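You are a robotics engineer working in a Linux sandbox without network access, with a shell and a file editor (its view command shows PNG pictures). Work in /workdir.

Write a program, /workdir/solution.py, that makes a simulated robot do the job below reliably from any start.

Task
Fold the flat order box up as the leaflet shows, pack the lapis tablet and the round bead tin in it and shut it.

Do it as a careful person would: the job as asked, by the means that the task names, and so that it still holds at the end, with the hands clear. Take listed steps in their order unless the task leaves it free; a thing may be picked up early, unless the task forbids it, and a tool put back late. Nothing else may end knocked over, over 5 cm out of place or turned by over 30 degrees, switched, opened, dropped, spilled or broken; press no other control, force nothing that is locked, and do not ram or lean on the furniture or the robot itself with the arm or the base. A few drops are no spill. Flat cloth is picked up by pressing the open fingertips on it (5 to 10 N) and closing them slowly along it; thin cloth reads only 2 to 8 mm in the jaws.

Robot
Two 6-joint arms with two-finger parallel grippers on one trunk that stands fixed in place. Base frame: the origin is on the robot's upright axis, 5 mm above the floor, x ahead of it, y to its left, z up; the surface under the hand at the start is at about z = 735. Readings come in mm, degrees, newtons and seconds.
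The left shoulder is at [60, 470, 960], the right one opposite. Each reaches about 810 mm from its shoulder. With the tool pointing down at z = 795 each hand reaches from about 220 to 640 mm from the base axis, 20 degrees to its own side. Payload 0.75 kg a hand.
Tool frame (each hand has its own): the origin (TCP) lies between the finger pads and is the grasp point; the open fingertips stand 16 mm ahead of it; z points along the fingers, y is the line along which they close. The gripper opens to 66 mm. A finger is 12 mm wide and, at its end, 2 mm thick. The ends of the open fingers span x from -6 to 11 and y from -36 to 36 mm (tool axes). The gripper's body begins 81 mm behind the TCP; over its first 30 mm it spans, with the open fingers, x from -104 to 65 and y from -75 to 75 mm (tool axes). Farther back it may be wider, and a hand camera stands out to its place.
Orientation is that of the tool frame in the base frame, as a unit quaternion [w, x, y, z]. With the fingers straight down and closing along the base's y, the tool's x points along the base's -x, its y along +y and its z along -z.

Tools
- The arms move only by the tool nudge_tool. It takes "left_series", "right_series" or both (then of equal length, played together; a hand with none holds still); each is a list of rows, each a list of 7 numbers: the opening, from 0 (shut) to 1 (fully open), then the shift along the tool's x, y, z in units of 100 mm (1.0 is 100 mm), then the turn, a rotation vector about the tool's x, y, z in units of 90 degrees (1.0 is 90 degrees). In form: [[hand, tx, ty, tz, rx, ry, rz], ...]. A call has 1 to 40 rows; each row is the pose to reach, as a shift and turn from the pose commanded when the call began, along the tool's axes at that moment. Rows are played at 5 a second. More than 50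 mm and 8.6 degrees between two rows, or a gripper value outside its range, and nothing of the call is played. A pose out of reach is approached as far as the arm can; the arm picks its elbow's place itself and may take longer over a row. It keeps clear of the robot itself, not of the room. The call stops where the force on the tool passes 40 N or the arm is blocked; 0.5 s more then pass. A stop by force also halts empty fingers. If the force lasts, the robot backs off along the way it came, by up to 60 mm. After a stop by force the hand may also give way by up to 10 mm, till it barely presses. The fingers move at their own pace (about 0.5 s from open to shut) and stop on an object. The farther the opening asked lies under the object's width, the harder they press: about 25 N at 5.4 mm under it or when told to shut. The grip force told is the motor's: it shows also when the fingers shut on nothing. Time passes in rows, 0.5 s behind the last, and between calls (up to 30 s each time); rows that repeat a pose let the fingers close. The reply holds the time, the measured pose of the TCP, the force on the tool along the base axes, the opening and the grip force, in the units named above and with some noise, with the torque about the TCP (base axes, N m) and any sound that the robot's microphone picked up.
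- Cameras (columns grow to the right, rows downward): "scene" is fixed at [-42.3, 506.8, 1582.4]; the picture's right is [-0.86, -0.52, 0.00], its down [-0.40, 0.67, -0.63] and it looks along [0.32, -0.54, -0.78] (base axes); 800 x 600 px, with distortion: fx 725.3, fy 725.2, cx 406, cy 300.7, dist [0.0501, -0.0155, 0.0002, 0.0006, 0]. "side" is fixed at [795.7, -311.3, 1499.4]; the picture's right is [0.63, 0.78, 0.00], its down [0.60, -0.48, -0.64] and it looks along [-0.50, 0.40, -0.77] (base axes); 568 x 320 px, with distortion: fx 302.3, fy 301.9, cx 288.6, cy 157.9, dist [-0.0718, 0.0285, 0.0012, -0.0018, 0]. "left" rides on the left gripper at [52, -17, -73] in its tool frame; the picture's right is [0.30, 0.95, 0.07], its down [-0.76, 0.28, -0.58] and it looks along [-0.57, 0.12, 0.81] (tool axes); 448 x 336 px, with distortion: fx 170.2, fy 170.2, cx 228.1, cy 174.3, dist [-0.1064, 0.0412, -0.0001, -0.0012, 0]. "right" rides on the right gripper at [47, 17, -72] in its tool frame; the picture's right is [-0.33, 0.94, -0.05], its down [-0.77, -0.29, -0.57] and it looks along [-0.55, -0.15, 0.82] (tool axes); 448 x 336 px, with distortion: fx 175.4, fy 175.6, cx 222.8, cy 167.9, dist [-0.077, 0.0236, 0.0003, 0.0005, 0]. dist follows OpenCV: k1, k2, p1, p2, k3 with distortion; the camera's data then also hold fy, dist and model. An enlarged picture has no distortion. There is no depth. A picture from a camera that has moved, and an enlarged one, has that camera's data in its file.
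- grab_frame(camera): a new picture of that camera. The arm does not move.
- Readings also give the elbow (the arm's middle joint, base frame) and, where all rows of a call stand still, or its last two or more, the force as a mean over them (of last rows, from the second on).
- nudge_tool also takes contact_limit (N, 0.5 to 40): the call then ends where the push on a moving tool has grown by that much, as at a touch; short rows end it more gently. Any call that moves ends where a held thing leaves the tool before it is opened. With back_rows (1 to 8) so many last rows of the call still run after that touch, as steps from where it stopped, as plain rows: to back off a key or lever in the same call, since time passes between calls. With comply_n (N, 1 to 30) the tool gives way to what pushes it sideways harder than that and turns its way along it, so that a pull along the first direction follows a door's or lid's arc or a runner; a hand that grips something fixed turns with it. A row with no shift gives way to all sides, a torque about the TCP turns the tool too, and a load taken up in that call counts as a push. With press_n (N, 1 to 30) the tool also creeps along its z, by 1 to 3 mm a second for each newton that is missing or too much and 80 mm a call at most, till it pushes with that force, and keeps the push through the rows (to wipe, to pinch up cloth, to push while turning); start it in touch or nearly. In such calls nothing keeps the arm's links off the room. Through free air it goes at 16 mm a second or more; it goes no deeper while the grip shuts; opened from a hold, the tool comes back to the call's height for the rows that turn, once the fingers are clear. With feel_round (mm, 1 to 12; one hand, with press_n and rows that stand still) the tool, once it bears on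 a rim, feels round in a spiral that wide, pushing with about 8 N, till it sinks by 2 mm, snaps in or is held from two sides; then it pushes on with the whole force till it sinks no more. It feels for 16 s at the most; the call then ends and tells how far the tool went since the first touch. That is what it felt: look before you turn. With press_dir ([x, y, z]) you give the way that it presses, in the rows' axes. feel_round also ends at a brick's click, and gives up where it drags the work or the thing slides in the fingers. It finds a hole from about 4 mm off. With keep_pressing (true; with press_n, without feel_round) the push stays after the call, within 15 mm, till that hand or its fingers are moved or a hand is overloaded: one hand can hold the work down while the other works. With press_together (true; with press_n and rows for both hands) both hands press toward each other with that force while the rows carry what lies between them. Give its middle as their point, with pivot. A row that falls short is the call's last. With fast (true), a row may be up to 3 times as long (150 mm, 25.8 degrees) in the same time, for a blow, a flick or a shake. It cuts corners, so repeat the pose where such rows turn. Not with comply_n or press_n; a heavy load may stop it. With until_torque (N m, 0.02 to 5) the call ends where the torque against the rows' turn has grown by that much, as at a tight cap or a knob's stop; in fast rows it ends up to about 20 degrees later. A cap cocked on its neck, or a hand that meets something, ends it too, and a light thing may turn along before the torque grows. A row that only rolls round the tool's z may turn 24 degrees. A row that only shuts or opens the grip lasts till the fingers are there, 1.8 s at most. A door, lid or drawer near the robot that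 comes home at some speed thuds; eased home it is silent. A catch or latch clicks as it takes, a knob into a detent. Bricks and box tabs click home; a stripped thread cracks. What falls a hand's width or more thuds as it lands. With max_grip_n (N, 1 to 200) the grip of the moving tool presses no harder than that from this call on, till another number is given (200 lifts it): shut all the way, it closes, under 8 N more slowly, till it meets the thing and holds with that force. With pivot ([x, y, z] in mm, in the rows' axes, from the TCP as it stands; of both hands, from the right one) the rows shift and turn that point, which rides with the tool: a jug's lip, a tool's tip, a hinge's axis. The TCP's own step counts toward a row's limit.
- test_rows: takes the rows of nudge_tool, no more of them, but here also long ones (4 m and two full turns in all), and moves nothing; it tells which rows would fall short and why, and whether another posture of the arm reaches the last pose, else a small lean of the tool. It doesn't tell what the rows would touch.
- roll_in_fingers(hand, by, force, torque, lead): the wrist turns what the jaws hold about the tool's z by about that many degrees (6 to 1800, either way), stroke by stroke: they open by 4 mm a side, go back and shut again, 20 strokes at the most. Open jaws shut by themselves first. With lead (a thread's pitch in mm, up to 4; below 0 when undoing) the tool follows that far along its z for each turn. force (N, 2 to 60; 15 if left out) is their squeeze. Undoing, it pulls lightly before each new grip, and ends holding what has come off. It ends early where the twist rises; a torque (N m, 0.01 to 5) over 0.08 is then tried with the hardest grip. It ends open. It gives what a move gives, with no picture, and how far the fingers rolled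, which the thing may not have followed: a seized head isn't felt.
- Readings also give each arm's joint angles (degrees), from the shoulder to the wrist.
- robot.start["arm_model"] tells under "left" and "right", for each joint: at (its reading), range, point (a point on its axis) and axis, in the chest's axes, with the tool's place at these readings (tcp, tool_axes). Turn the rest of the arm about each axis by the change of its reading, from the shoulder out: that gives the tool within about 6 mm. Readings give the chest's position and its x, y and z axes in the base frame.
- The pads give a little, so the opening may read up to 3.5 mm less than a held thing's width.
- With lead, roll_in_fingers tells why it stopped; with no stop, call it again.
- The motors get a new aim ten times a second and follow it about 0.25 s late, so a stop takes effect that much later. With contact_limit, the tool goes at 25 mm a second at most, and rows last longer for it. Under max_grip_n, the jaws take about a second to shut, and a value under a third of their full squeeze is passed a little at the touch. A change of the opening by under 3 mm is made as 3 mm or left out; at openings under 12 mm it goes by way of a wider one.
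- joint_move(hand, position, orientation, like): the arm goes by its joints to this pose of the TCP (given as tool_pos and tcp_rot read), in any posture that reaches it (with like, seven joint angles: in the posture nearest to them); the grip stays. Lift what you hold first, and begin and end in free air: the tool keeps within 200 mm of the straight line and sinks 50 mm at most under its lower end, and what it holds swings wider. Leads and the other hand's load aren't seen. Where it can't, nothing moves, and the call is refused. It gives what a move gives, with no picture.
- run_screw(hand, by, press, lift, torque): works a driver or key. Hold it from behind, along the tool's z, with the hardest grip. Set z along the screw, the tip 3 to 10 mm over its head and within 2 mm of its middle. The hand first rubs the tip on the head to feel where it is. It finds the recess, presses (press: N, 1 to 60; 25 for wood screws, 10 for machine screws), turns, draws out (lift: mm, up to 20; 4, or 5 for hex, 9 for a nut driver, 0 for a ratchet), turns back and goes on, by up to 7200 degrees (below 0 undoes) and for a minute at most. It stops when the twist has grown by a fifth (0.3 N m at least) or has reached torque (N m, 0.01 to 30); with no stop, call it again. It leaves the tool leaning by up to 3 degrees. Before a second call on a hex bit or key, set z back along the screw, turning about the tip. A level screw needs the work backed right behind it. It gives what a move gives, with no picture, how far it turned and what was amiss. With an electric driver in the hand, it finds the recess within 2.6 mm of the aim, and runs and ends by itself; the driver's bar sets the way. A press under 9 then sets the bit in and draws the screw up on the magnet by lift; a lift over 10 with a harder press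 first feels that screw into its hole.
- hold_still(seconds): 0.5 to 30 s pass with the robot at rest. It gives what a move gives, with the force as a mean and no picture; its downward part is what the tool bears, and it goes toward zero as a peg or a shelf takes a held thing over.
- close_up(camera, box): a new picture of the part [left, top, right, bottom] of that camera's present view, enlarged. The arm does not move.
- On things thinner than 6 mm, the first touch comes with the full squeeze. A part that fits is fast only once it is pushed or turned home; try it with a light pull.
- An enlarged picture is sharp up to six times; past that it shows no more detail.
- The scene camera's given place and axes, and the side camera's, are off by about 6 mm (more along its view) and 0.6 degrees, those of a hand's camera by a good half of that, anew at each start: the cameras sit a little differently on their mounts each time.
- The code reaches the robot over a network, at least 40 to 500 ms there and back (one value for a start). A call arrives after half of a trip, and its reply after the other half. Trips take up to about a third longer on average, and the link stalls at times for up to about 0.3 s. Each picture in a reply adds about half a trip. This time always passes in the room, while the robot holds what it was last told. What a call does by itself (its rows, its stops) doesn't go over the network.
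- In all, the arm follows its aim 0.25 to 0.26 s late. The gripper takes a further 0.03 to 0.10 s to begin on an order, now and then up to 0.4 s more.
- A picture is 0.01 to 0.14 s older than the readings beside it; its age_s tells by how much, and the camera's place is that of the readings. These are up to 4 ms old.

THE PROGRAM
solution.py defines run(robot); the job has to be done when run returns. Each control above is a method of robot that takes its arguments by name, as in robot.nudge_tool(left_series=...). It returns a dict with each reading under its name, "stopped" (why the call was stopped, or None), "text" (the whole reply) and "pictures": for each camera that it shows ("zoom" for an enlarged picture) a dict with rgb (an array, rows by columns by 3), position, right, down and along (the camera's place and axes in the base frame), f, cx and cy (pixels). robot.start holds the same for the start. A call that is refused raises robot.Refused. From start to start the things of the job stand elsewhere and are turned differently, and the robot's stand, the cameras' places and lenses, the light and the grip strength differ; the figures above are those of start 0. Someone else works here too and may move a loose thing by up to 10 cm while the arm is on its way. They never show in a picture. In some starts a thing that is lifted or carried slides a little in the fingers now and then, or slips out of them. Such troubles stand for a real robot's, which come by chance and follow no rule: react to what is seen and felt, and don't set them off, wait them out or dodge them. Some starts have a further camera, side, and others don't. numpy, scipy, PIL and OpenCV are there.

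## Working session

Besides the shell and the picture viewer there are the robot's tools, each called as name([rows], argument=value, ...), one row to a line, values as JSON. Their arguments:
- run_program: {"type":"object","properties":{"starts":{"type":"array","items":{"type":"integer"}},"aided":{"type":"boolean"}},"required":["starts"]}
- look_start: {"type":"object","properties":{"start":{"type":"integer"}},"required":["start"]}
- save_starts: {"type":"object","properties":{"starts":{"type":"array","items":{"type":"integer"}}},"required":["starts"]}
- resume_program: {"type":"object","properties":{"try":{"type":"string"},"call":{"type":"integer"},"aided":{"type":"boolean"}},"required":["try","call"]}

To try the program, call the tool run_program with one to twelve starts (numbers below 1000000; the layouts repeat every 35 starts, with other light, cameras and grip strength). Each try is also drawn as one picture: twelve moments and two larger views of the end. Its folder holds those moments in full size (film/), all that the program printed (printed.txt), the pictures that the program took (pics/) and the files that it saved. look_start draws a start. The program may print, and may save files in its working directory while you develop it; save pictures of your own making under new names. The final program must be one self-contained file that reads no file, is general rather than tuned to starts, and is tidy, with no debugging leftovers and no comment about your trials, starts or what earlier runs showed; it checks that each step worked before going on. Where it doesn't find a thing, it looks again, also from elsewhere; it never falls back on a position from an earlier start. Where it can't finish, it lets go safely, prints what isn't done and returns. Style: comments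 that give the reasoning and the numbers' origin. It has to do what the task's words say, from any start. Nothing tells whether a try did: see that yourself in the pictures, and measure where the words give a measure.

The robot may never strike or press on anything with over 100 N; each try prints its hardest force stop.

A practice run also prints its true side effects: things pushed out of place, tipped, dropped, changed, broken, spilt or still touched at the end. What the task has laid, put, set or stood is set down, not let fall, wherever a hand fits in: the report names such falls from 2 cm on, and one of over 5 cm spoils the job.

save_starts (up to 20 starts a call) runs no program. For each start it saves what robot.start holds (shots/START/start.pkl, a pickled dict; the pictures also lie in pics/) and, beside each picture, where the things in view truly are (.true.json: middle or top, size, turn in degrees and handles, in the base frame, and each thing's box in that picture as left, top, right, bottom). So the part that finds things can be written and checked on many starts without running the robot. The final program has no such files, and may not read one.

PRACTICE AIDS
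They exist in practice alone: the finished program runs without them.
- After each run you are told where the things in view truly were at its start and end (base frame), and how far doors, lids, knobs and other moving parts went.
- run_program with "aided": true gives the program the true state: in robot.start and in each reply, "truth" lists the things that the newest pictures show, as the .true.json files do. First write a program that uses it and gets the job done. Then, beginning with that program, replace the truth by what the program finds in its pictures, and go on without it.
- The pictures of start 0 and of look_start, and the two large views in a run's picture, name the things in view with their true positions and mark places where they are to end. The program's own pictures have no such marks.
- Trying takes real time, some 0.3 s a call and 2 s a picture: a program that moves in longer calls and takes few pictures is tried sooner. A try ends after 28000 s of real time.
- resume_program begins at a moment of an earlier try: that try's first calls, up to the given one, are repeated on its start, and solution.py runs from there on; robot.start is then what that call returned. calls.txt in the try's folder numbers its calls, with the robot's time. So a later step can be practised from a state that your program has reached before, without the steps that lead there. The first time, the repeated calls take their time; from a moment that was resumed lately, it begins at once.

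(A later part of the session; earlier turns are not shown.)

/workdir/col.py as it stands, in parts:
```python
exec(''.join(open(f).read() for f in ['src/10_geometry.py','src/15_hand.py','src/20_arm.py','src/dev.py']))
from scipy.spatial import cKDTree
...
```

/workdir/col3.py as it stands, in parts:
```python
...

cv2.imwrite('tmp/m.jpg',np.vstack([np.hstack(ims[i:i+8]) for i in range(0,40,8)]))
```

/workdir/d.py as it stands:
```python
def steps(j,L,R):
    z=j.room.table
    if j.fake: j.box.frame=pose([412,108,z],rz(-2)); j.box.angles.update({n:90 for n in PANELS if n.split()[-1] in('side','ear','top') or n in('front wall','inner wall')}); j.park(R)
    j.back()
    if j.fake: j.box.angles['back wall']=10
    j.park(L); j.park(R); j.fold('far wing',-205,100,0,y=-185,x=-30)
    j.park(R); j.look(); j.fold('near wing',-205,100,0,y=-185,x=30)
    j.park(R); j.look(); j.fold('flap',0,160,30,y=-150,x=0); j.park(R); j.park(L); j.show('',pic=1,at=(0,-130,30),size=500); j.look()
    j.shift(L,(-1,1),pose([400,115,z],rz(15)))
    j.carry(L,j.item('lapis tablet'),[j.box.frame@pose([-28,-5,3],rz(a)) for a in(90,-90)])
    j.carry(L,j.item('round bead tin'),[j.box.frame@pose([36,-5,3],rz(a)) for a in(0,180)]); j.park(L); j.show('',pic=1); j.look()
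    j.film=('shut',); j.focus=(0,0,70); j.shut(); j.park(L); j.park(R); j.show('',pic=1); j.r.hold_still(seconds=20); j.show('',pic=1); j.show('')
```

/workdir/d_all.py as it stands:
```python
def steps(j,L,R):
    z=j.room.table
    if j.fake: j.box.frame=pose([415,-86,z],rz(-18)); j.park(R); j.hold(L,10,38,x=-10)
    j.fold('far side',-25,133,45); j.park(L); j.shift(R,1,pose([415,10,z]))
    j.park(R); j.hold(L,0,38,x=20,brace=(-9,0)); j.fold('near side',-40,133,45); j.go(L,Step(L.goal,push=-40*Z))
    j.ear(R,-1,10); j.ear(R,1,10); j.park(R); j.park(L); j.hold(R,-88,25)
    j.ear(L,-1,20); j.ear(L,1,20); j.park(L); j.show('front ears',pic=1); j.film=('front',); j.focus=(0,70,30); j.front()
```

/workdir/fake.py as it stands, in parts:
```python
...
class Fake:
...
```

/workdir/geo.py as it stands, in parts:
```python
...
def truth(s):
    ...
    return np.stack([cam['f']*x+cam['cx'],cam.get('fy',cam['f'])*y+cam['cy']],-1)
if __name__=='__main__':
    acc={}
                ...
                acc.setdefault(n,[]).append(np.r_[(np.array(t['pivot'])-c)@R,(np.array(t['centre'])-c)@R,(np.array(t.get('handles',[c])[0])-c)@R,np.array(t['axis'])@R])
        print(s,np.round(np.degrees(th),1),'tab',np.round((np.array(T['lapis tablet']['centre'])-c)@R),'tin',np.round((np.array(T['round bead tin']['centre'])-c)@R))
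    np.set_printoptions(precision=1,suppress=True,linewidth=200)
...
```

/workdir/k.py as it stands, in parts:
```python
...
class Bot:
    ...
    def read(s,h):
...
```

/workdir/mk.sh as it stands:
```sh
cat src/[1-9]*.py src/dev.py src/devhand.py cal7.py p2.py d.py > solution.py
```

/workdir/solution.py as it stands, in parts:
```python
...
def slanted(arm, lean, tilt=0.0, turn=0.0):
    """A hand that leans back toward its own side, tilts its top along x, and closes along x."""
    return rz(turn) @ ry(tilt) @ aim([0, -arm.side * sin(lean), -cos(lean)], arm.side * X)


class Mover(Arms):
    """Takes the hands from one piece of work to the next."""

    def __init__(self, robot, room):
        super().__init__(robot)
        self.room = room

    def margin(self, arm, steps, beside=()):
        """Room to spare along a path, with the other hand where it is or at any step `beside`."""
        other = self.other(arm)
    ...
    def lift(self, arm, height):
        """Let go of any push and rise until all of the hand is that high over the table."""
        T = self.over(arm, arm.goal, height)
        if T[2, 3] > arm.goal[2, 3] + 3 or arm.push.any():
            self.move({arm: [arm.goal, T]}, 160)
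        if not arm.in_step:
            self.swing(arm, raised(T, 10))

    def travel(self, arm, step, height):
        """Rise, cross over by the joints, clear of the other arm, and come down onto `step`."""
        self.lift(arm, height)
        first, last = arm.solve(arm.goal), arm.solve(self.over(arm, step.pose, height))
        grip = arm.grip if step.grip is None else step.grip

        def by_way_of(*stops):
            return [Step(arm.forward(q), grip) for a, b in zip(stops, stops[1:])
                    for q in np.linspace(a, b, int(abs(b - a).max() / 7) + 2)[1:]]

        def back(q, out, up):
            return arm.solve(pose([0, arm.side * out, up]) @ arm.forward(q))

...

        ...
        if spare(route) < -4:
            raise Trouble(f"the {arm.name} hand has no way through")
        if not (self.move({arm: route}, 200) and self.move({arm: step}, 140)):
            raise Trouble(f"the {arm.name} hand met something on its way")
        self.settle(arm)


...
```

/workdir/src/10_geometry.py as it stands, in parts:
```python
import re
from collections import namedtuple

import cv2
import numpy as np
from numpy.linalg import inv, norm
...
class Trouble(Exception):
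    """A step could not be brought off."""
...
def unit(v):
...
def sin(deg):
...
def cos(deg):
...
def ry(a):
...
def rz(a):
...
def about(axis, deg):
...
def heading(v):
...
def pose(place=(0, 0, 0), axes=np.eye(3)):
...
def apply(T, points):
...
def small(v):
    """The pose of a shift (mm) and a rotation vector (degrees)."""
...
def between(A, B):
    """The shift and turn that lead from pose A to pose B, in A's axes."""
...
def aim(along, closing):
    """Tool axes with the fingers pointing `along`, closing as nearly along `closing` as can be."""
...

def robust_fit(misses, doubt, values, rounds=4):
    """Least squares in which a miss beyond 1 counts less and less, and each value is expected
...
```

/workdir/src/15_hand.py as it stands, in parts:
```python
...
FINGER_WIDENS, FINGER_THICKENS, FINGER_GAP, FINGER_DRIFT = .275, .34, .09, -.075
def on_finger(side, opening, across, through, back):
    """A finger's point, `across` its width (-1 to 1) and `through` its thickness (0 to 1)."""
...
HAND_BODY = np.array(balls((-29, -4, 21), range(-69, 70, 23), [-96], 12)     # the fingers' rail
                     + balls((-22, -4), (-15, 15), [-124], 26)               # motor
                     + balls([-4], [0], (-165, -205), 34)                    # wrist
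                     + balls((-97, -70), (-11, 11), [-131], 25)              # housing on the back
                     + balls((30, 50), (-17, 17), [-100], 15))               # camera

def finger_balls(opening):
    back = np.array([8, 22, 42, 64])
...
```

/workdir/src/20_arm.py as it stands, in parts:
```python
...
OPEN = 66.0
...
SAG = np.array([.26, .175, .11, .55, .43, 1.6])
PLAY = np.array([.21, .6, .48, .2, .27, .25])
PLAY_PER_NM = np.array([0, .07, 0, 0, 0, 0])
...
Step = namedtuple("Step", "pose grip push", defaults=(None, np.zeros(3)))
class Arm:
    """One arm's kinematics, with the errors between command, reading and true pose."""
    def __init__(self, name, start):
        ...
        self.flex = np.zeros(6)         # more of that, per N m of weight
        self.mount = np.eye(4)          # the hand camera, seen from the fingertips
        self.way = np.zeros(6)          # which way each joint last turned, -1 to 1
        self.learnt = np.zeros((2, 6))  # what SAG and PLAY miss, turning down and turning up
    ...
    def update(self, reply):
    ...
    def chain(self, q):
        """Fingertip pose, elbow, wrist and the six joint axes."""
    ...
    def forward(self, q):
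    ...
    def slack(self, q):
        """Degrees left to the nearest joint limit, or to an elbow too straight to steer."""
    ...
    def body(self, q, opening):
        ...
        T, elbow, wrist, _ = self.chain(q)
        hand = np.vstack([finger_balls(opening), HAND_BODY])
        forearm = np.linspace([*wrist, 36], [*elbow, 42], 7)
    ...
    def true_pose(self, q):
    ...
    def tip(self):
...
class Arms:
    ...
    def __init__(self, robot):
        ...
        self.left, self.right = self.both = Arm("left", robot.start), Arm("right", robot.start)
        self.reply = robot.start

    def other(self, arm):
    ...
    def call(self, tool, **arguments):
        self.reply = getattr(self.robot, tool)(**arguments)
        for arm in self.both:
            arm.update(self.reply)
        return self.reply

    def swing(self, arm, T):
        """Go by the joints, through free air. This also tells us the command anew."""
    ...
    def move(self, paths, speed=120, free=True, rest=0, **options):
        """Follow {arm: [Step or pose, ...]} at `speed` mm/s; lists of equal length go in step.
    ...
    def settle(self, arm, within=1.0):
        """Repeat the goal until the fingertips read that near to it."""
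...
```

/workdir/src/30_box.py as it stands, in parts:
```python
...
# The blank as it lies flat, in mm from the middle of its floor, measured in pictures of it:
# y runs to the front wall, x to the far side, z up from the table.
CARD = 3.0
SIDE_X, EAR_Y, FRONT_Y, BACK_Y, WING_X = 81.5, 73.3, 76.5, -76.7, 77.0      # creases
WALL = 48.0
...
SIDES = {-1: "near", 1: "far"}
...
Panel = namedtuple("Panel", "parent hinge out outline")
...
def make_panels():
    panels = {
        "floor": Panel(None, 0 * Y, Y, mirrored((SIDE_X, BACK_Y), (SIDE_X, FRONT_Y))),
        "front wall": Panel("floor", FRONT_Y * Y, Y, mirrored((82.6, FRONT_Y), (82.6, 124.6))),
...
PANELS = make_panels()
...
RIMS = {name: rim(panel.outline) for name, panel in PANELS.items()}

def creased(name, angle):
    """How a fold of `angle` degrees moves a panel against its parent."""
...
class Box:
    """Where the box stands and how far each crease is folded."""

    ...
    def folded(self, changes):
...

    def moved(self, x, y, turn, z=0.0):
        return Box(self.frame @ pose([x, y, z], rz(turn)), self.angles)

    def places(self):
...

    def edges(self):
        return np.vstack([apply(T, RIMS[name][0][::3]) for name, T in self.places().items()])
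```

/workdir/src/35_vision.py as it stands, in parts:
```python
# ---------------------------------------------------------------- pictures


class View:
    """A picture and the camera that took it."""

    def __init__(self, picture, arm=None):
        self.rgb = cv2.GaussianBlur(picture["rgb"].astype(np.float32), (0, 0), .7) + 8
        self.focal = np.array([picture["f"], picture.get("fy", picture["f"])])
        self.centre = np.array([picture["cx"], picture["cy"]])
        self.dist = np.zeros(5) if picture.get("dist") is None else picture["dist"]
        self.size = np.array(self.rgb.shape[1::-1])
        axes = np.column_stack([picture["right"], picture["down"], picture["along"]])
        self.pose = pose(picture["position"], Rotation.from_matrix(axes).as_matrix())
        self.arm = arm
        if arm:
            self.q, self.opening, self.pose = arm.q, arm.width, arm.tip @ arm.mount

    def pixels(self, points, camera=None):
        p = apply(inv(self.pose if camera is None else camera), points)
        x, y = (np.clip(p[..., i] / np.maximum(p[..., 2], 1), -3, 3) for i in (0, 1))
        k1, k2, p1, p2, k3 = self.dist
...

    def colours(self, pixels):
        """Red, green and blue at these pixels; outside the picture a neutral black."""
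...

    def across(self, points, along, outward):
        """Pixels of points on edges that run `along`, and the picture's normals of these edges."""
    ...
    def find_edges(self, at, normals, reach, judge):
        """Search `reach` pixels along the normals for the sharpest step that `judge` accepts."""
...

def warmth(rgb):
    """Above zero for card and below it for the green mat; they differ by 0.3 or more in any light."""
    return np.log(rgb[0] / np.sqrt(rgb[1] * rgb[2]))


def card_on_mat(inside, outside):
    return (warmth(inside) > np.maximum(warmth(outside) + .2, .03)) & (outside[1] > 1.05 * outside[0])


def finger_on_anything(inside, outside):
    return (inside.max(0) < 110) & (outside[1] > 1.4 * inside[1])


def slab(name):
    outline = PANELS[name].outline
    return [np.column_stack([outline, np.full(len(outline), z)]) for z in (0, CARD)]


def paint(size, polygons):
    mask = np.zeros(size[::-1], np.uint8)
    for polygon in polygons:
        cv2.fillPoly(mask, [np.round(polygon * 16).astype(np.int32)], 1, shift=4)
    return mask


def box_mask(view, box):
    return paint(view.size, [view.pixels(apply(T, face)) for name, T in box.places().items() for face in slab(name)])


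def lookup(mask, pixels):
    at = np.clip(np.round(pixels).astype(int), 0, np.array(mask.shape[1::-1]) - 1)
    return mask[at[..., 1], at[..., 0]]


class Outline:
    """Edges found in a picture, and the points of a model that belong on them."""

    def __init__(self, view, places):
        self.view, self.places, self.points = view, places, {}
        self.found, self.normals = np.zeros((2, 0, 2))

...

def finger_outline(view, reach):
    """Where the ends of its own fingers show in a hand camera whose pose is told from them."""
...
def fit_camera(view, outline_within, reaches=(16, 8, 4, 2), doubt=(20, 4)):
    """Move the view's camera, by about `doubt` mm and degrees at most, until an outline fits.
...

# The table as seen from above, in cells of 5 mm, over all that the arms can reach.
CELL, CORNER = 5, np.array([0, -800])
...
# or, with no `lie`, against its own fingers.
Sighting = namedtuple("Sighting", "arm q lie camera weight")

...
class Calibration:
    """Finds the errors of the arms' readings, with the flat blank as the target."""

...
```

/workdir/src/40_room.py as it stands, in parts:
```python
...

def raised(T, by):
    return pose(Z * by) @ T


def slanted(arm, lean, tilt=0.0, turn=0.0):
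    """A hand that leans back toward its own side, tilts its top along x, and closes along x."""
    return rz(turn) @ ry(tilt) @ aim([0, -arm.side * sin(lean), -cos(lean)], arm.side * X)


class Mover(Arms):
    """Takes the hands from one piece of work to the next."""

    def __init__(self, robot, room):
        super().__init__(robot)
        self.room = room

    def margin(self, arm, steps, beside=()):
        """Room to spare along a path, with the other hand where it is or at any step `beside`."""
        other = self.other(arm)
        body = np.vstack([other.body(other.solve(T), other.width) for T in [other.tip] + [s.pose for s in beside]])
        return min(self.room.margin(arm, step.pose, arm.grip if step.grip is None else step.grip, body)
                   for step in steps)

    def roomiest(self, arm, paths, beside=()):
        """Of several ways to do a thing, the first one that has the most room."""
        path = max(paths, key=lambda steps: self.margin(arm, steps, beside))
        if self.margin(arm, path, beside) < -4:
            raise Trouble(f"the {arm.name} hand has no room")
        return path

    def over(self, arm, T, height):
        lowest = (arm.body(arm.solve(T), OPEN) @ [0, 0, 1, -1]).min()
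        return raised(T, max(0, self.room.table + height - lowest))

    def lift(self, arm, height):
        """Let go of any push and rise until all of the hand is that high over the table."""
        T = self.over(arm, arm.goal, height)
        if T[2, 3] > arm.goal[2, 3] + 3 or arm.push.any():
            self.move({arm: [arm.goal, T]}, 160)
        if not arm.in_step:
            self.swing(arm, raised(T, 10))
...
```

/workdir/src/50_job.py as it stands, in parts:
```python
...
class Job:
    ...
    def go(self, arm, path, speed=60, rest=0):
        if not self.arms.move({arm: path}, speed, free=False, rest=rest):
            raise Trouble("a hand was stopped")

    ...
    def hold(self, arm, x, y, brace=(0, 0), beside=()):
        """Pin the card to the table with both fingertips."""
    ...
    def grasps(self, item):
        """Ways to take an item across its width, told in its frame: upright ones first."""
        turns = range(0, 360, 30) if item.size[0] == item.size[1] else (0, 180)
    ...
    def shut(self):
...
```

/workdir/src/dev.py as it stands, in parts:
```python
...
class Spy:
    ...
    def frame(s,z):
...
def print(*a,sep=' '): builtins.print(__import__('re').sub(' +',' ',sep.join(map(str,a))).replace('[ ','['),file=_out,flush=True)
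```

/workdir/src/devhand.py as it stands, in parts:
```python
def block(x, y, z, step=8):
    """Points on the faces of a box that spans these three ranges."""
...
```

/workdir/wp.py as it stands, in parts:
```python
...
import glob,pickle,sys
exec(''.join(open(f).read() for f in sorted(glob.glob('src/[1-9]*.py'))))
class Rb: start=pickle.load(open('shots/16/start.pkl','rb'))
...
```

```bash
cd /workdir && mkdir -p old && cp -r src old/src_run56 && cp p2.py d.py old/ && python3 - <<'E'
s=open('src/10_geometry.py').read()
s=s.replace("from collections import namedtuple\n","from collections import namedtuple\nfrom functools import lru_cache\nfrom itertools import product\n")
a=s.index('def robust_fit')
s=s[:a]+'''def raised(T, by):
    return pose(Z * by) @ T


def robust_fit(misses, doubt, values, rounds=4, trust=1.0):
    """Least squares in which a miss beyond 1 counts less and less, and each value is expected
    within its `doubt` of zero. Gives the values and their covariance."""
    for _ in range(rounds):
        now = misses(values)
        slopes = np.array([misses(values + step) - now for step in np.diag(doubt) / 1000]) * 1000
        weighted = trust * slopes / (1 + now ** 2)
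        covariance = inv(weighted @ slopes.T + np.eye(len(doubt)))
        values = values - doubt * (covariance @ (weighted @ now + values / doubt))
    return values, covariance * np.outer(doubt, doubt)


def paint(size, polygons):
    mask = np.zeros(size[::-1], np.uint8)
    for polygon in polygons:
        cv2.fillPoly(mask, [np.round(polygon * 16).astype(np.int32)], 1, shift=4)
    return mask


def lookup(mask, pixels):
    at = np.clip(np.round(pixels).astype(int), 0, np.array(mask.shape[1::-1]) - 1)
    return mask[at[..., 1], at[..., 0]]


class Grid:
    """A part of the table as seen from above, in square cells."""

    def __init__(self, low, high, cell):
        self.low, self.cell = np.asarray(low, float)[:2], cell
        self.xy = np.stack(np.meshgrid(*[np.arange(low[i], high[i] + cell / 2, cell) for i in (0, 1)]), -1)

    def at(self, height):
        return np.dstack([self.xy, np.full(self.xy.shape[:2], height)])

    def index(self, points):
        return (np.asarray(points)[..., :2] - self.low) / self.cell

    def paint(self, polygons):
        return paint(self.xy.shape[1::-1], map(self.index, polygons)) > 0

    def hull(self, points):
        return self.paint([cv2.convexHull(np.float32(points[:, :2]))[:, 0]])

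    def distance(self, mask):
        """How far each cell lies outside the mask, in mm; inside it, below zero."""
        outside, inside = (cv2.distanceTransform(np.uint8(m), cv2.DIST_L2, 5).clip(0, 999) for m in (~mask, mask))
        return (outside - inside + mask - .5) * self.cell


TABLE = Grid((0, -800), (900, 700), 5)      # all that the arms can reach


'''
open('src/10_geometry.py','w').write(s)

s=open('src/15_hand.py').read()
a=s.index('def finger_balls')
s=s[:a]+'''@lru_cache(None)
def hand_balls(opening):
    """The whole hand as balls; the first eight are the fingers."""
    back = np.array([8, 22, 42, 64])
    return np.vstack([np.column_stack([on_finger(side, opening, 0, .5, back), 4 + FINGER_WIDENS * back])
                      for side in (1, -1)] + [HAND_BODY])


'''
open('src/15_hand.py','w').write(s)

s=open('src/20_arm.py').read()
s=s.replace("hand = np.vstack([finger_balls(opening), HAND_BODY])","hand = hand_balls(round(opening))")
open('src/20_arm.py','w').write(s)

s=open('src/30_box.py').read()
s=s.replace('"floor": Panel(None, 0 * Y, Y,','"floor": Panel(None, BACK_Y * Y, Y,')
s=s.replace('''def creased(''','''def slab(name):
    """The corners of a panel's two faces."""
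    outline = PANELS[name].outline
    return [np.column_stack([outline, np.full(len(outline), z)]) for z in (0, CARD)]


def creased(''')
s=s.replace('''    """Where the box stands and how far each crease is folded."""''','''    """Where the box stands and how far each crease is folded. The floor's angle is how far the
    tray is tipped up about its back crease."""''')
s=s.replace('''    def moved(self, x, y, turn, z=0.0):
        return Box(self.frame @ pose([x, y, z], rz(turn)), self.angles)
''','''    def put(self, frame):
        return Box(frame, self.angles)
''')
s=s.replace('''    def edges(self):
        return np.vstack([apply(T, RIMS[name][0][::3]) for name, T in self.places().items()])
''','''    def faces(self):
        return [apply(T, face) for name, T in self.places().items() for face in slab(name)]

    def edges(self):
        return np.vstack([apply(T, RIMS[name][0][::3]) for name, T in self.places().items()])
''')
open('src/30_box.py','w').write(s)

old=open('src/35_vision.py').read()
def cut(a,b): return old[old.index(a):old.index(b)]
s='''# ---------------------------------------------------------------- pictures

CARD_COLOUR = np.array([1.16, 1, .84])      # its mean hue over many cameras; each is balanced to it


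class View:
    """A picture, the camera that took it, and the balls that stood in its way."""

    def __init__(self, camera, picture, screens):
        self.camera, self.screens = camera, screens
        self.rgb = cv2.GaussianBlur(picture["rgb"].astype(np.float32), (0, 0), .7) + 8
        self.focal = np.array([picture["f"], picture.get("fy", picture["f"])])
        self.centre = np.array([picture["cx"], picture["cy"]])
        self.dist = np.zeros(5) if picture.get("dist") is None else picture["dist"]
        self.size = np.array(self.rgb.shape[1::-1])
        axes = np.column_stack([picture["right"], picture["down"], picture["along"]])
        self.told = pose(picture["position"], Rotation.from_matrix(axes).as_matrix())
        self.q = camera.arm and camera.arm.q
        self.pose = camera.true_pose(self)

'''+cut('    def pixels','    def colours')+'''    def grain(self, points):
        """How many mm a pixel covers at these points."""
        return np.maximum(apply(inv(self.pose), points)[..., 2], 1) / self.focal[0]

    def sees(self, points):
        at = self.pixels(points)
        rays, centres = points - self.pose[:3, 3], self.screens[:, :3] - self.pose[:3, 3]
        lengths = norm(rays, axis=-1, keepdims=True)
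        along = np.float32(rays / lengths) @ np.float32(centres.T)
        grazing = np.sqrt(np.maximum((centres ** 2).sum(1) - (self.screens[:, 3] + 3) ** 2, 0))
        return ((at > 1) & (at < self.size - 2)).all(-1) & ~((along > grazing) & (along < lengths)).any(-1)

    def colours(self, pixels):
        """Red, green and blue at these pixels; outside the picture black."""
        found = cv2.remap(self.rgb, pixels.astype(np.float32).reshape(len(pixels), -1, 2), None,
                          cv2.INTER_LINEAR, borderValue=(1, 1, 1))
        return np.moveaxis(found.reshape(*pixels.shape[:-1], 3) * self.camera.gain, -1, 0)

    def shows(self, points):
        """Which of these points are in sight, and which of them look like card and like mat."""
        seen, rgb = self.sees(points), self.colours(self.pixels(points))
        return seen, seen & is_card(rgb), seen & is_mat(rgb)

    def shadows(self, box):
        """The parts of the table that the box's faces hide."""
        eye, table = self.pose[:3, 3], box.frame[2, 3]
        return [eye + (face - eye) * (eye[2] - table) / np.maximum(eye[2] - face[:, 2:], 10) for face in box.faces()]

'''+cut('    def across','def warmth')+'''def warmth(rgb):
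    """About 0.24 for card, 0 for grey, and below that for the mat."""
    return np.log(rgb[0] / np.sqrt(rgb[1] * rgb[2]))


def greenness(rgb):
    """About -0.02 for card, paper and the arms; for the mat 0.04 under glare, else 0.1 or more."""
    return np.log(rgb[1] / rgb[0] ** .6 / rgb[2] ** .4)


def is_card(rgb):
    return (warmth(rgb) > .05) & (rgb[0] > 70)


def is_mat(rgb):
    return (greenness(rgb) > .025) & (rgb[1] > np.maximum(rgb[0], .72 * rgb[2])) & (rgb[1] > 40)


def card_on_mat(inside, outside):
    return (warmth(inside) > np.maximum(warmth(outside) + .2, .03)) & (outside[1] > 1.05 * outside[0])


def finger_on_anything(inside, outside):
    return (inside.max(0) < 110) & (outside[1] > 1.4 * inside[1])


class Outline:
    """Edges found in a picture, and the points of a model that belong on them."""

    def __init__(self, view, places):
        self.view, self.places, self.points = view, places, {}
        self.found, self.normals = np.zeros((2, 0, 2))

    def search(self, name, points, at, normals, reach, judge):
        if len(points):
            found, good = self.view.find_edges(at, normals, reach, judge)
            self.points[name] = points[good]
            self.found, self.normals = np.vstack([self.found, found[good]]), np.vstack([self.normals, normals[good]])

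    def model(self, places=None):
        places = places or self.places
        return np.vstack([np.zeros((0, 3))] + [apply(places[name], p) for name, p in self.points.items()])

    def misses(self, places=None, camera=None):
        """Pixels by which the model would miss the edges from these places or this camera."""
        return ((self.view.pixels(self.model(places), camera) - self.found) * self.normals).sum(1)


def box_outline(view, box, reach):
    """Where the box's edges stand against the mat."""
    outline, mask = Outline(view, box.places()), paint(view.size, map(view.pixels, box.faces()))
    for name, T in outline.places.items():
        points, out = RIMS[name]
        sight = apply(inv(T), view.pose[:3, 3]) - points
        # Of a cut edge's two borders, the outline is the one between a seen and an unseen face.
        face = -np.sign((sight * out).sum(1) * sight[:, 2])[:, None] * Z
        points = points + face * CARD / 2
        at, normals = view.across(apply(T, points), np.cross(out, Z) @ T[:3, :3].T, (out + face) @ T[:3, :3].T)
        bare = lookup(mask, at + 3 * normals) + lookup(mask, at + 5 * normals) == 0
        bare &= ((at > 4) & (at < view.size - 5)).all(1) & view.sees(apply(T, points))
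        outline.search(name, points[bare], at[bare], normals[bare], reach, card_on_mat)
    return outline


'''+cut('def finger_outline','# The table as seen')+'''def fit_box(views, box):
    """The box's place and folds, near the given ones, that best fit its outline in all views, and
    how many mm its place is still in doubt. A hand camera counts for more than a fixed one, since
    it shares what is left of its arm's errors."""
    def shaped(v):
        return Box(box.frame @ pose([*v[:2], 0], rz(v[2])), {n: box.angles[n] + d for n, d in zip(PANELS, v[3:])})

    def misses(v):
        places, shifts = shaped(v).places(), v[3 + len(PANELS):].reshape(-1, 3)
        return np.concatenate([outline.misses(places, pose(shift) @ outline.view.pose)
                               for outline, shift in zip(outlines, shifts)]) * grain / np.hypot(reach / 4, grain / 2)

    doubt = np.concatenate([[15, 15, 5], [2] * len(PANELS)] + [[.5, .5, 1.5] if v.camera.arm else [2, 2, 1] for v in views])
    values = 0. * doubt
    for reach in (20, 10, 5, 3):
        outlines = [box_outline(v, shaped(values), np.clip(round(reach / v.grain(box.frame[:3, 3])), 2, 30)) for v in views]
        grain = np.concatenate([outline.view.grain(outline.model()) for outline in outlines])
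        # Neighbouring edge points err together, so ten of them count as one.
        values, covariance = robust_fit(misses, doubt, values, 3, .1)
    return shaped(values), np.sqrt(np.diag(covariance)[:3] @ [1, 1, 4])


def misfit(views, box):
    """The share of the box that looks like mat."""
    points = np.vstack([apply(T, (RIMS[name][0] + RIMS[name][0].mean(0)) / 2) for name, T in box.places().items()])
    seen, _, mat = np.sum([view.shows(points) for view in views], (0, 2))
    return mat / max(seen, 1)


def find_box(view, box):
    """The best place in a picture for this shape, with card inside it and mat around it, for
    either way round. Each comes with a score between 0 and 1."""
    place = box.frame[:3, 3]
    _, card, mat = np.float32(view.shows(TABLE.at(place[2])))
    sight, near, found = view.pose[:3, 3] - place, Grid((-350, -350), (350, 350), TABLE.cell), []
    for turn in range(-90, 270, 5):
        inside = near.paint(face - face[:, 2:] * sight / sight[2] for face in box.put(pose(axes=rz(turn))).faces())
        ring = ~inside & (near.distance(inside) < 20)
        score = cv2.filter2D(card - mat, -1, inside / inside.sum(), borderType=cv2.BORDER_CONSTANT)
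        score *= cv2.filter2D(mat, -1, ring / ring.sum(), borderType=cv2.BORDER_CONSTANT)
        found.append((score.max(), box.put(pose([*TABLE.xy.reshape(-1, 2)[score.argmax()], place[2]], rz(turn)))))
    return [max(half, key=lambda scored: scored[0]) for half in (found[:36], found[36:])]


def fluting(view, T, name):
    """How strongly the flutes show where a panel's cut edge would be: light and dark take turns
    along it every few mm, which gives 0.1 or more, against 0.02 on plain card."""
    points, out = RIMS[name]
    cut = (out[:, 0] * np.sign(points[:, 0]) > .7) & ((apply(inv(T), view.pose[:3, 3]) * out).sum(1) > (points * out).sum(1))
    if not cut.any():
        return 0
    ends = apply(T, points[cut, None] + np.cross(out[cut], Z)[:, None] * np.arange(-3, 4)[:, None])
    rgb = view.colours(view.pixels(ends))
    steps = np.minimum(abs(np.log(rgb[0, :, 2:] / rgb[0, :, :-2])), .25).mean(1)
    return (steps * view.sees(ends[:, 3]) * (warmth(rgb).min(1) > 0)).mean()


def measure_fold(views, box, name, expected):
    """A crease's angle, by trying them all. Its panel should hide card and no mat, and have flutes
    at its edge; where neither tells, the angle nearest to the expected one wins."""
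    angles = np.arange(-20., 131., 1.5)
    shapes = [box.folded({name: a}) for a in angles]
    swept = np.vstack([apply(shape.places()[name], slab(name)[0]) for shape in shapes])
    near = Grid(swept.min(0) - 60, swept.max(0) + 60, 1.5)
    # Scaled so that a strip of 1 mm along the edge, flutes of 0.01 and 10 degrees weigh the same.
    scores = -abs(angles - expected) / 10
    width = np.ptp(PANELS[name].outline @ PANELS[name].out[1::-1])
    for view in views:
        _, card, mat = np.float32(view.shows(near.at(box.frame[2, 3])))
        for i, shape in enumerate(shapes):
            scores[i] += (card / 2 - mat)[near.paint(view.shadows(shape))].sum() * near.cell ** 2 / width
            scores[i] += 100 * max(0, fluting(view, shape.places()[name], name) - .04)
    return angles[scores.argmax()]


# The two things to pack: length, width, height and corner radius. Sizes differ by up to 8 %.
ITEMS = {"tablet": np.array([76.5, 48.5, 17, 8]), "tin": np.array([53, 53, 18, 26.5])}
Item = namedtuple("Item", "name frame size")        # frame: middle of its underside, x along its length


def find_item(views, name, area, base):
    """The place in this grid where an item's shape is neither mat nor card in any view, and its
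    surroundings are; None if there is no such place."""
    # The tin's side mirrors the mat, so only its lid tells.
    sights = [view.shows(area.at(base + height)) for view in views for height in (17, 12 if name == "tin" else 2)]
    seen, card, mat = np.any(sights, 0)
    solid = np.float32(np.where(card | mat, -1, seen))
    reach = area.cell * round(60 / area.cell)
    near, best, found = Grid((-reach, -reach), (reach, reach), area.cell), 1.1, None
    for scale, turn in product((.94, 1, 1.06), [0] if name == "tin" else range(0, 180, 4)):
        size = ITEMS[name] * scale
        beyond = abs(near.xy @ rz(turn)[:2, :2]) - size[:2] / 2 + size[3]
        outside = norm(np.maximum(beyond, 0), axis=-1) + np.minimum(beyond.max(-1), 0) - size[3]
        inner, outer = (outside < 0) * np.exp(outside / 8), (outside > 0) * np.exp(-outside / 5)
        score = cv2.filter2D(solid, -1, inner / inner.sum() - outer / outer.sum(), borderType=cv2.BORDER_CONSTANT)
        if score.max() > best:
            best = score.max()
            found = Item(name, pose([*area.xy.reshape(-1, 2)[score.argmax()], base], rz(turn)), size)
    return found


'''
open('src/35_vision.py','w').write(s)
E
```

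```text
(no output)
```

```bash
cd /workdir && python3 - <<'E'
s=open('src/35_vision.py').read()
s=s.replace("def find_item(views, name, area, base):","def find_item(views, name, area, base, allowed):")
s=s.replace("area.cell), 1.1, None","area.cell), 1.2, None")
s=s.replace("        if score.max() > best:\n","        score *= allowed\n        if score.max() > best:\n")
open('src/35_vision.py','w').write(s)
s=open('src/20_arm.py').read()
s=s.replace("        self.mount = np.eye(4)          # the hand camera, seen from the fingertips\n","")
open('src/20_arm.py','w').write(s)
s=open('src/35_vision.py').read()
s=s.replace('''        axes = np.column_stack([picture["right"], picture["down"], picture["along"]])
        self.told = pose(picture["position"], Rotation.from_matrix(axes).as_matrix())
''','''        self.told = told_pose(picture)
''').replace('''class View:''','''def told_pose(picture):
    axes = np.column_stack([picture["right"], picture["down"], picture["along"]])
    return pose(picture["position"], Rotation.from_matrix(axes).as_matrix())


class Camera:
    """What has to be put right in a camera's place and colours."""

    def __init__(self, name, picture, arm):
        self.name, self.arm, self.gain = name, arm, np.ones(3)
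        self.told = inv(arm.read) @ told_pose(picture) if arm else told_pose(picture)
        self.mount = self.told      # its true pose; for a hand camera, seen from the fingertips

    def true_pose(self, view):
        error = self.mount @ inv(self.told)
        if self.arm:
            error = self.arm.true_pose(view.q) @ error @ inv(self.arm.forward(view.q))
        return error @ view.told

    def balance(self, view, blank):
        points = apply(blank.frame, Grid((-60, -260), (60, 160), 10).at(CARD))
        rgb = view.colours(view.pixels(points))[:, view.shows(points)[1]]
        if rgb.shape[1] > 50:
            self.gain = self.gain * CARD_COLOUR / np.median(rgb / rgb[1], 1)


class View:''')
open('src/35_vision.py','w').write(s)
E
cat > src/37_eyes.py <<'E'
class Eyes:
    """Takes the pictures."""

    def __init__(self, robot, arms):
        self.robot, self.arms = robot, arms
        pictures, hands = robot.start["pictures"], {arm.name: arm for arm in arms}
        self.cameras = {name: Camera(name, picture, hands.get(name)) for name, picture in pictures.items()}
        self.fixed = [name for name in pictures if name not in hands]
        self.first = {name: self.develop(name, picture) for name, picture in pictures.items()}

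    def develop(self, name, picture):
        screens = []
        for arm in self.arms:
            q = arm.solve(arm.tip)
            body, upper_arm = arm.body(q, arm.width), np.linspace([*arm.chain(q)[1], 42], [*arm.shoulder, 50], 7)
            screens += [body[:8]] if arm.name == name else [body, upper_arm]
        return View(self.cameras[name], picture, np.vstack(screens))

    def whole(self, name):
        return self.develop(name, self.robot.grab_frame(camera=name)["pictures"][name])

    def close_ups(self, points, arms):
        """Views of these points from the fixed cameras and these arms, as far as they are in sight."""
        views = []
        for name in [arm.name for arm in arms] + self.fixed:
            camera, lens = self.cameras[name], self.first[name]
            at = lens.pixels(points, camera.arm.tip @ camera.mount if camera.arm else camera.mount)
            low, high = (np.clip(corner, 0, lens.size).astype(int) for corner in (at.min(0), at.max(0)))
            if (high - low > .7 * lens.size).any():
                views.append(self.whole(name))
            elif (high - low > 10).all():
                reply = self.robot.close_up(camera=name, box=[*low.tolist(), *high.tolist()])
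                views.append(self.develop(name, reply["pictures"]["zoom"]))
        return views


def padded(points, by):
    return np.vstack([points + by * way for way in (X, -X, Y, -Y)])


# ---------------------------------------------------------------- calibration

# A hand camera's pose as measured against the blank while it lay in its place number `lie`,
# or, with no `lie`, against its own fingers.
Sighting = namedtuple("Sighting", "camera q lie pose weight")

# How far each error may be expected to go: joint offsets, flex per N m, the camera's mount.
ERROR_SIZES = np.array([2, 2, 2, 2, 2, 2, .01, .08, .25, 1, 1, 1, 3, 3, 4, .5, .5, .5])
# What the errors leave unexplained at the fingertips, in mm and degrees.
ARM_SCATTER, FINGER_SCATTER = np.repeat([.6, .15], 3), np.repeat([.2, 1.], 3)


class Calibration:
    """Finds the errors of the arms' readings, with the flat blank as the target."""

    def __init__(self, cameras):
        self.cameras, self.sightings, self.lies = cameras, [], []
        self.errors = np.zeros((2, len(ERROR_SIZES)))

    def note(self, view, lie, T, covariance, scatter):
        lever = inv(view.camera.mount)[:3, 3]
        scatter = scatter * np.block([[np.eye(3), np.cross(np.eye(3), np.radians(lever))], [np.zeros((3, 3)), np.eye(3)]])
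        self.sightings.append(Sighting(view.camera, view.q, lie, T, inv(np.linalg.cholesky(covariance + scatter @ scatter.T))))

    def sight_fingers(self, view):
        view.pose = view.camera.told
        count, covariance = fit_camera(view, lambda reach: finger_outline(view, reach), (14, 8, 4, 2), (3, .35))
        if count > 25:
            self.note(view, None, view.pose, covariance, FINGER_SCATTER)
        view.pose = view.camera.true_pose(view)
        return count > 25

    def sight_blank(self, view):
        blank = Box(self.lies[-1])
        view.pose = view.camera.true_pose(view)
        count, covariance = fit_camera(view, lambda reach: box_outline(view, blank, reach), (24, 16, 8, 4, 2))
        if count > 70:
            self.note(view, len(self.lies) - 1, inv(blank.frame) @ view.pose, covariance, ARM_SCATTER)
            self.solve()
        return count > 70

    def misses(self, sighting):
        camera = sighting.camera
        expected = camera.mount
        if sighting.lie is not None:
            expected = inv(self.lies[sighting.lie]) @ camera.arm.true_pose(sighting.q) @ expected
        return sighting.weight @ between(sighting.pose, expected)

    def solve(self):
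        """Set the arms' errors and the blank's places to fit all sightings."""
        def misses(change):
            values = first + change
            self.errors = values[:self.errors.size].reshape(2, -1)
            for camera, errors in zip(self.cameras, self.errors * ERROR_SIZES):
                camera.arm.offset, camera.arm.flex, camera.mount = errors[:6], errors[6:12], camera.told @ small(errors[12:])
            height, *lies = values[self.errors.size:]
            self.lies = [pose([x, y, height], rz(turn)) for x, y, turn in np.reshape(lies, (-1, 3))]
            return np.concatenate([self.errors.ravel(), change[self.errors.size:] / 100, *map(self.misses, self.sightings)])

        first = np.r_[self.errors.ravel(), self.lies[-1][2, 3],
                      np.ravel([[*T[:2, 3], heading(T[:, 0])] for T in self.lies])]
        misses(least_squares(misses, 0 * first, loss="soft_l1", f_scale=2, max_nfev=30, ftol=1e-4).x)

    def agrees(self):
        """Whether the blank has lain still in its last place. If not, those sightings are dropped."""
        last = len(self.lies) - 1
        fits = [abs(self.misses(s)).max() < 6 for s in self.sightings if s.lie == last]
        if fits.count(True) >= 6 and fits.count(False) < 2:
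            return True
        self.sightings = [s for s in self.sightings if s.lie != last]
        self.solve()
        return False


E
cat > src/40_room.py <<'E'
# ---------------------------------------------------------------- keeping clear

DECK_FRONT, DECK_TOP = 173, 842     # the robot's own deck, between its shoulders
LEAFLET_HEIGHT, LEAFLET_LEAN = 280, .2      # its board leans back by more than this per mm of height
AMPLE = 20                          # mm of room to spare, beyond which more is no better


def hands_margin(one, other):
    """The hands' places are known well against each other and the card, and the balls stand out
    over them by 2 mm or more, so there each mm counts four times."""
    return 4 * ((cdist(one[:, :3], other[:, :3]) - one[:, None, 3] - other[:, 3]).min() + 2)


class Room:
    """The table, and what the arms have to keep clear of."""

    def __init__(self):
        self.table = 738.0      # about; the cameras find it to a mm
        self.to_edge = self.to_leaflet = np.full(TABLE.xy.shape[:2], 999.)

    def chart(self, views, blank):
        """The mat's outline is the table's. What hides much of it from all views is the leaflet."""
        def parts(mask):
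            return cv2.connectedComponents(cv2.morphologyEx(np.uint8(mask), cv2.MORPH_OPEN, np.ones((3, 3))))[1]

        seen, _, votes = np.sum([view.shows(TABLE.at(self.table)) for view in views], 0)
        mat = votes > seen / 6
        free = parts(mat | (TABLE.distance(TABLE.paint(blank.faces())) < 8))
        free = free == lookup(free, TABLE.index(blank.frame[:3, 3]))
        table = TABLE.hull(TABLE.xy[free & mat])
        x, y = np.moveaxis(TABLE.xy, -1, 0)
        hidden = parts(~free & ((TABLE.distance(table) < -20) | (x > 400) & (y < 100)))
        large = [part for part in np.unique(hidden[x > 560]) if part and (hidden == part).sum() > 800]
        self.to_edge, self.to_leaflet = -TABLE.distance(table), TABLE.distance(np.isin(hidden, large))

    def footing(self, points):
        """How far these points are from the table's edge; its wooden border is over 20 mm wide."""
        return lookup(self.to_edge, TABLE.index(points)) + 20

    def from_leaflet(self, points):
        height = points[..., 2] - self.table
        beside = lookup(self.to_leaflet, TABLE.index(points - LEAFLET_LEAN * height[..., None] * X))
        return np.maximum(beside, height - LEAFLET_HEIGHT) - 3

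    def margin(self, arm, step, card):
        """Room to spare for an arm at this step, in mm, and its body there. A degree to a joint's
        limit, or to the straight wrist that cannot be steered, counts as 2 mm."""
        q = arm.solve(step.pose)
        body = arm.body(q, step.grip)
        x, _, z, radius = body.T
        deck = np.hypot(np.maximum(x - DECK_FRONT, 0), np.maximum(z - DECK_TOP, 0))
        deck += np.minimum(np.maximum(x - DECK_FRONT, z - DECK_TOP), 0)
        q = q - arm.offset
        # The fingers may touch the table and the card.
        return min(AMPLE, 2 * (arm.slack(q) - 5), 2 * (q[4] - 10), (deck - radius).min(),
                   (self.from_leaflet(body[:, :3]) - radius).min(), 2 * (z - radius - self.table)[8:].min(),
                   4 * ((cdist(body[8:, :3], card) - radius[8:, None]).min(initial=AMPLE) + 3)), body


def slanted(arm, lean, tilt=0.0, turn=0.0):
    """A hand that leans back toward its own side, tilts its top along x, and closes along x."""
    return rz(turn) @ ry(tilt) @ aim([0, -arm.side * sin(lean), -cos(lean)], arm.side * X)


class Mover(Arms):
    """Takes the hands from one piece of work to the next."""

    def __init__(self, robot, room):
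        super().__init__(robot)
        self.room = room
        self.card = np.zeros((0, 3))    # points along the box's edges

    def margin(self, arm, steps):
        """Room to spare along a path, with the other hand where it is."""
        other = self.other(arm)
        beside = other.body(other.solve(other.tip), other.width)
        return min(min(spare, hands_margin(body, beside) / 2)
                   for spare, body in (self.room.margin(arm, step, self.card) for step in steps))

    def over(self, arm, T, height):
        lowest = (arm.body(arm.solve(T), OPEN) @ [0, 0, 1, -1]).min()
        return raised(T, max(0, self.room.table + height - lowest))

    def lift(self, arm, height):
        """Let go of any push and rise until all of the hand is that high over the table."""
        T = self.over(arm, arm.goal, height)
        if T[2, 3] > arm.goal[2, 3] + 3 or arm.push.any():
            self.move({arm: [arm.goal, T]}, 160)

    def cross(self, arm, step, height):
        """Rise, and cross by the joints, clear of the other arm, to the place above `step`."""
        self.lift(arm, height)
        first, last = arm.solve(arm.goal), arm.solve(self.over(arm, step.pose, height))

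        def by_way_of(*stops):
            return [Step(arm.forward(q), step.grip) for a, b in zip(stops, stops[1:])
                    for q in np.linspace(a, b, int(abs(b - a).max() / 7) + 2)[1:]]

        def aside(q, back, out, up):
            return arm.solve(pose([-back, arm.side * out, up]) @ arm.forward(q))

        def spare(steps):
            dip = max(self.over(arm, s.pose, height)[2, 3] - s.pose[2, 3] for s in steps)
            return min(self.margin(arm, steps), AMPLE + 10 - 2 * dip)

        route = by_way_of(first, last)
        if spare(route) < AMPLE:
            route = max([route] + [by_way_of(first, aside(first, *by), aside(last, *by), last) for by in (
                (0, 40, 20), (0, 90, 40), (0, 150, 60), (0, 0, 80), (50, 0, 40), (50, 80, 60))], key=spare)
        if spare(route) < -6:
            raise Trouble(f"the {arm.name} hand has no way through")
        if not self.move({arm: route}, 200):
            raise Trouble(f"the {arm.name} hand met something on its way")


E
cat > src/50_bench.py <<'E'
# ---------------------------------------------------------------- the bench

# Work is told in the box's frame. A way to do a hand's part of it is a dict of named strokes, each
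# a list of steps; the hand comes down onto its first step from above. A scene gives the ways that
# each of the hands working at one time has to choose from.
Choice = namedtuple("Choice", "margin ways bodies")


def at(point, axes, grip, finger=0, push=(0, 0, 0)):
    """A step for the middle between the fingertips, or for the finger on that side of it."""
    return Step(pose(point, axes) @ pose([0, -finger * grip / 2, 0]), grip, np.array(push, float))


def above(step, by):
    return Step(raised(step.pose, by), step.grip)


def placed(frame, step):
    return Step(frame @ step.pose, step.grip, frame[:3, :3] @ step.push)


def pins(arm, spots, brace=0):
    """Ways to pin the card to the table with the shut fingers. The soft joints pass on a good half
    of a push, so this gives the 25 N that keep the box from skidding."""
    return [dict(hover=[at([x, y, 32], axes, 0)], press=[at([x, y, 4], axes, 0), at([x, y, 4], axes, 0, 0, (brace, 0, -45))])
            for x, y in spots for roll, lean, turn in product((0, 45, -45, 90), (36, 26), (0, 25))
            for axes in [slanted(arm, lean, 0, turn * arm.side) @ rz(roll)]]


def side_pinch(arm, box, k, y, lean):
    a = box.angles[SIDES[k] + " side"]
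    return at([k * (SIDE_X + 24 * cos(a)), y, CARD / 2 + 24 * sin(a)], slanted(arm, lean), 30)


class Bench:
    """The robot at its table, with what it knows of the things on it."""

    def __init__(self, robot):
        self.room = Room()
        self.arms = Mover(robot, self.room)
        self.left, self.right = self.arms.both
        self.eyes = Eyes(robot, self.arms.both)
        self.calibration = Calibration([self.eyes.cameras[arm.name] for arm in self.arms.both])
        self.box = Box(pose([400, 0, self.room.table]))
        self.items = {}

    def know(self, box):
        self.box, self.arms.card = box, box.edges()

    # ------------------------------------------------------------ moving about the box

    def choose(self, box, scene, least=-6):
        """The ways with the most room for this scene, the first among equals; None if none has
        more than `least`."""
        card, rated = box.edges(), []
        for arm, ways in scene.items():
            rated.append([])
            for way in ways:
                steps, margin, bodies = sum(way.values(), []), AMPLE, []
                for step in steps + [above(steps[0], max(0, 80 - steps[0].pose[2, 3]))]:
                    spare, body = self.room.margin(arm, placed(box.frame, step), card)
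                    margin = min(margin, spare)
                    bodies.append(body)
                    if margin <= least:
                        break
                else:
                    rated[-1].append((margin, way, np.vstack(bodies)))
            if not rated[-1]:
                return None
        best = None
        for pair in product(*[sorted(options, key=lambda option: -option[0]) for options in rated]):
            margins, ways, bodies = zip(*pair)
            if min(margins) > least:
                margin = min(*margins, hands_margin(*bodies) if len(pair) > 1 else AMPLE)
                if margin > least:
                    least, best = margin, Choice(margin, ways, bodies)
        return best

    def ways(self, scene):
        choice = self.choose(self.box, scene)
        if not choice:
            raise Trouble("the hands have no room")
        return choice.ways

    def headroom(self):
        return max(self.arms.card[:, 2].max(initial=0) - self.room.table, 20) + 22

    def together(self, strokes, speed=60, rest=0):
        paths = {arm: [placed(self.box.frame, step) for step in stroke] for arm, stroke in strokes.items()}
        if not self.arms.move(paths, speed, False, rest):
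            raise Trouble("a hand was stopped")

    def go(self, arm, stroke, speed=60, rest=0):
        self.together({arm: stroke}, speed, rest)

    def grip(self, arm, opening):
        self.arms.move({arm: Step(arm.goal, opening)}, free=False, rest=3)

    def approach(self, arm, step):
        """Bring a hand above a step, see that the box is still where it was, and come down."""
        self.arms.cross(arm, placed(self.box.frame, step), self.headroom())
        aimed = self.box.frame @ step.pose
        self.look(arm)
        if norm(between(aimed, self.box.frame @ step.pose)[:3]) > 15:
            raise Trouble("the box has moved")
        if not self.arms.move({arm: placed(self.box.frame, step)}, 140):
            raise Trouble(f"the {arm.name} hand met something")
        self.arms.settle(arm)

    def pin(self, arm, way):
        self.approach(arm, *way["hover"])
        self.go(arm, way["press"], 45)

    def park(self, *arms):
        for arm in arms:
            self.arms.cross(arm, at([320, arm.side * 340, self.room.table + 160], slanted(arm, 15), OPEN), self.headroom())
            if not arm.in_step:
                self.arms.swing(arm, raised(arm.goal, 10))

    # ------------------------------------------------------------ looking

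    def look(self, *arms):
        """Follow the box in new pictures; if it is not near where it was, search the table."""
        views = self.eyes.close_ups(padded(self.box.edges(), 30), arms)
        box, doubt = fit_box(views, self.box)
        if doubt > 4 or misfit(views, box) > .02:
            views = [self.eyes.whole(name) for name in self.eyes.cameras]
            guesses = sorted((found for view in views for found in find_box(view, self.box)), key=lambda found: -found[0])
            box, doubt = min((fit_box(views, guess) for _, guess in guesses[:3]), key=lambda fit: fit[1] + 100 * misfit(views, fit[0]))
            if doubt > 4 or misfit(views, box) > .02:
                raise Trouble("the box is not to be seen")
        self.know(box)

    def measure(self, name, expected, *arms):
        """See how far a crease is folded."""
        swept = [apply(self.box.folded({name: a}).places()[name], slab(name)[0]) for a in (0, 45, 90, 130)]
        views = self.eyes.close_ups(padded(np.vstack(swept), 20), arms)
        self.know(self.box.folded({name: measure_fold(views, self.box, name, expected)}))
        return self.box.angles[name]

    def lookouts(self, arm):
        """Steps from which a hand's camera has the table in view, in postures that differ much."""
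        return [at([x, arm.side * y, self.room.table + z], slanted(arm, lean, tilt, arm.side * turn), OPEN)
                for x, y, z, lean, tilt, turn in ((380, 330, 242, 10, 0, 0), (330, 200, 262, 0, 15, 60), (330, 350, 162, 30, -15, 20))]

    def survey(self):
        """Find the blank, the arms' errors, the table and the leaflet."""
        for arm in self.arms.both:
            self.arms.lift(arm, 200)
            self.arms.swing(arm, raised(arm.goal, 10))
        for _ in range(3):
            views = []
            for arm in sorted(self.arms.both, key=lambda arm: arm.side * arm.tip[1, 3]):
                for step in self.lookouts(arm):
                    self.arms.cross(arm, step, 100)
                    views.append(self.eyes.whole(arm.name))
                any(map(self.calibration.sight_fingers, views[-3:]))
            fixed = [self.eyes.whole(name) for name in self.eyes.fixed]
            self.calibration.lies.append(self.find_blank(views + fixed).frame)
            for view in filter(self.calibration.sight_blank, views):
                view.camera.balance(view, Box(self.calibration.lies[-1]))
            self.chart(views + fixed)
            if self.calibrate():
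                return self.chart(views + fixed)
        raise Trouble("the flat box is not to be found")

    def find_blank(self, views):
        """Of the likeliest places in all views, the one where most of its outline fits."""
        def fitting(found):
            _, blank, view = found
            count, _ = fit_camera(view, lambda reach: box_outline(view, blank, reach))
            view.pose = view.camera.true_pose(view)
            return count

        found = sorted(((*found, view) for view in views for found in find_box(view, self.box)), key=lambda found: -found[0])
        return max(found[:6], key=fitting)[1]

    def adopt_calibration(self):
        self.know(Box(self.calibration.lies[-1]))
        self.room.table = self.box.frame[2, 3]
        for view in self.eyes.close_ups(padded(self.box.edges(), 40), ()):
            count, _ = fit_camera(view, lambda reach: box_outline(view, self.box, reach), (40, 20, 8, 4, 2), (8, 1))
            if count > 70:
                view.camera.mount = view.pose @ inv(view.told) @ view.camera.told
                view.camera.balance(view, self.box)

    def chart(self, views):
        self.adopt_calibration()
        for view in views:
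            view.pose = view.camera.true_pose(view)
        self.room.chart(views, self.box)
        for name in ITEMS:
            self.spot(name, views)

    def calibrate(self):
        """Sight the blank from near by, in postures like those of the work."""
        x, y, z = self.box.frame[:3, 3]
        for arm in self.arms.both:
            near = np.array([np.clip(x, 340, 420), arm.side * max(arm.side * y, -40), z])
            for ahead, out, up, lean, tilt in ((-80, 110, 60, 10, 0), (-60, 100, 100, 25, 30), (0, 30, 80, 40, 0),
                                               (90, 110, 60, 25, 0), (60, 100, 90, 20, -35)):
                step = max((at(near + [ahead + shift, arm.side * out, up], slanted(arm, lean, tilt), OPEN)
                            for shift in (0, -40, 40, -80)), key=lambda step: self.arms.margin(arm, [step]))
                if self.arms.margin(arm, [step]) > 10:
                    self.arms.cross(arm, step, 50)
                    self.calibration.sight_blank(self.eyes.whole(arm.name))
            self.park(arm)
        return self.calibration.agrees()

    def spot(self, name, views, area=Grid((150, -450), (750, 550), 2.5)):
        """Look for an item on the table, away from the other one."""
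        allowed = (self.room.footing(area.xy) > 15) & (lookup(self.room.to_leaflet, TABLE.index(area.xy)) > 10)
        for other in self.items.values():
            if other and other.name != name:
                allowed &= norm(area.xy - other.frame[:2, 3], axis=-1) > 35
        self.items[name] = find_item(views, name, area, self.room.table, allowed)
        return self.items[name]

    def spot_near(self, name, place):
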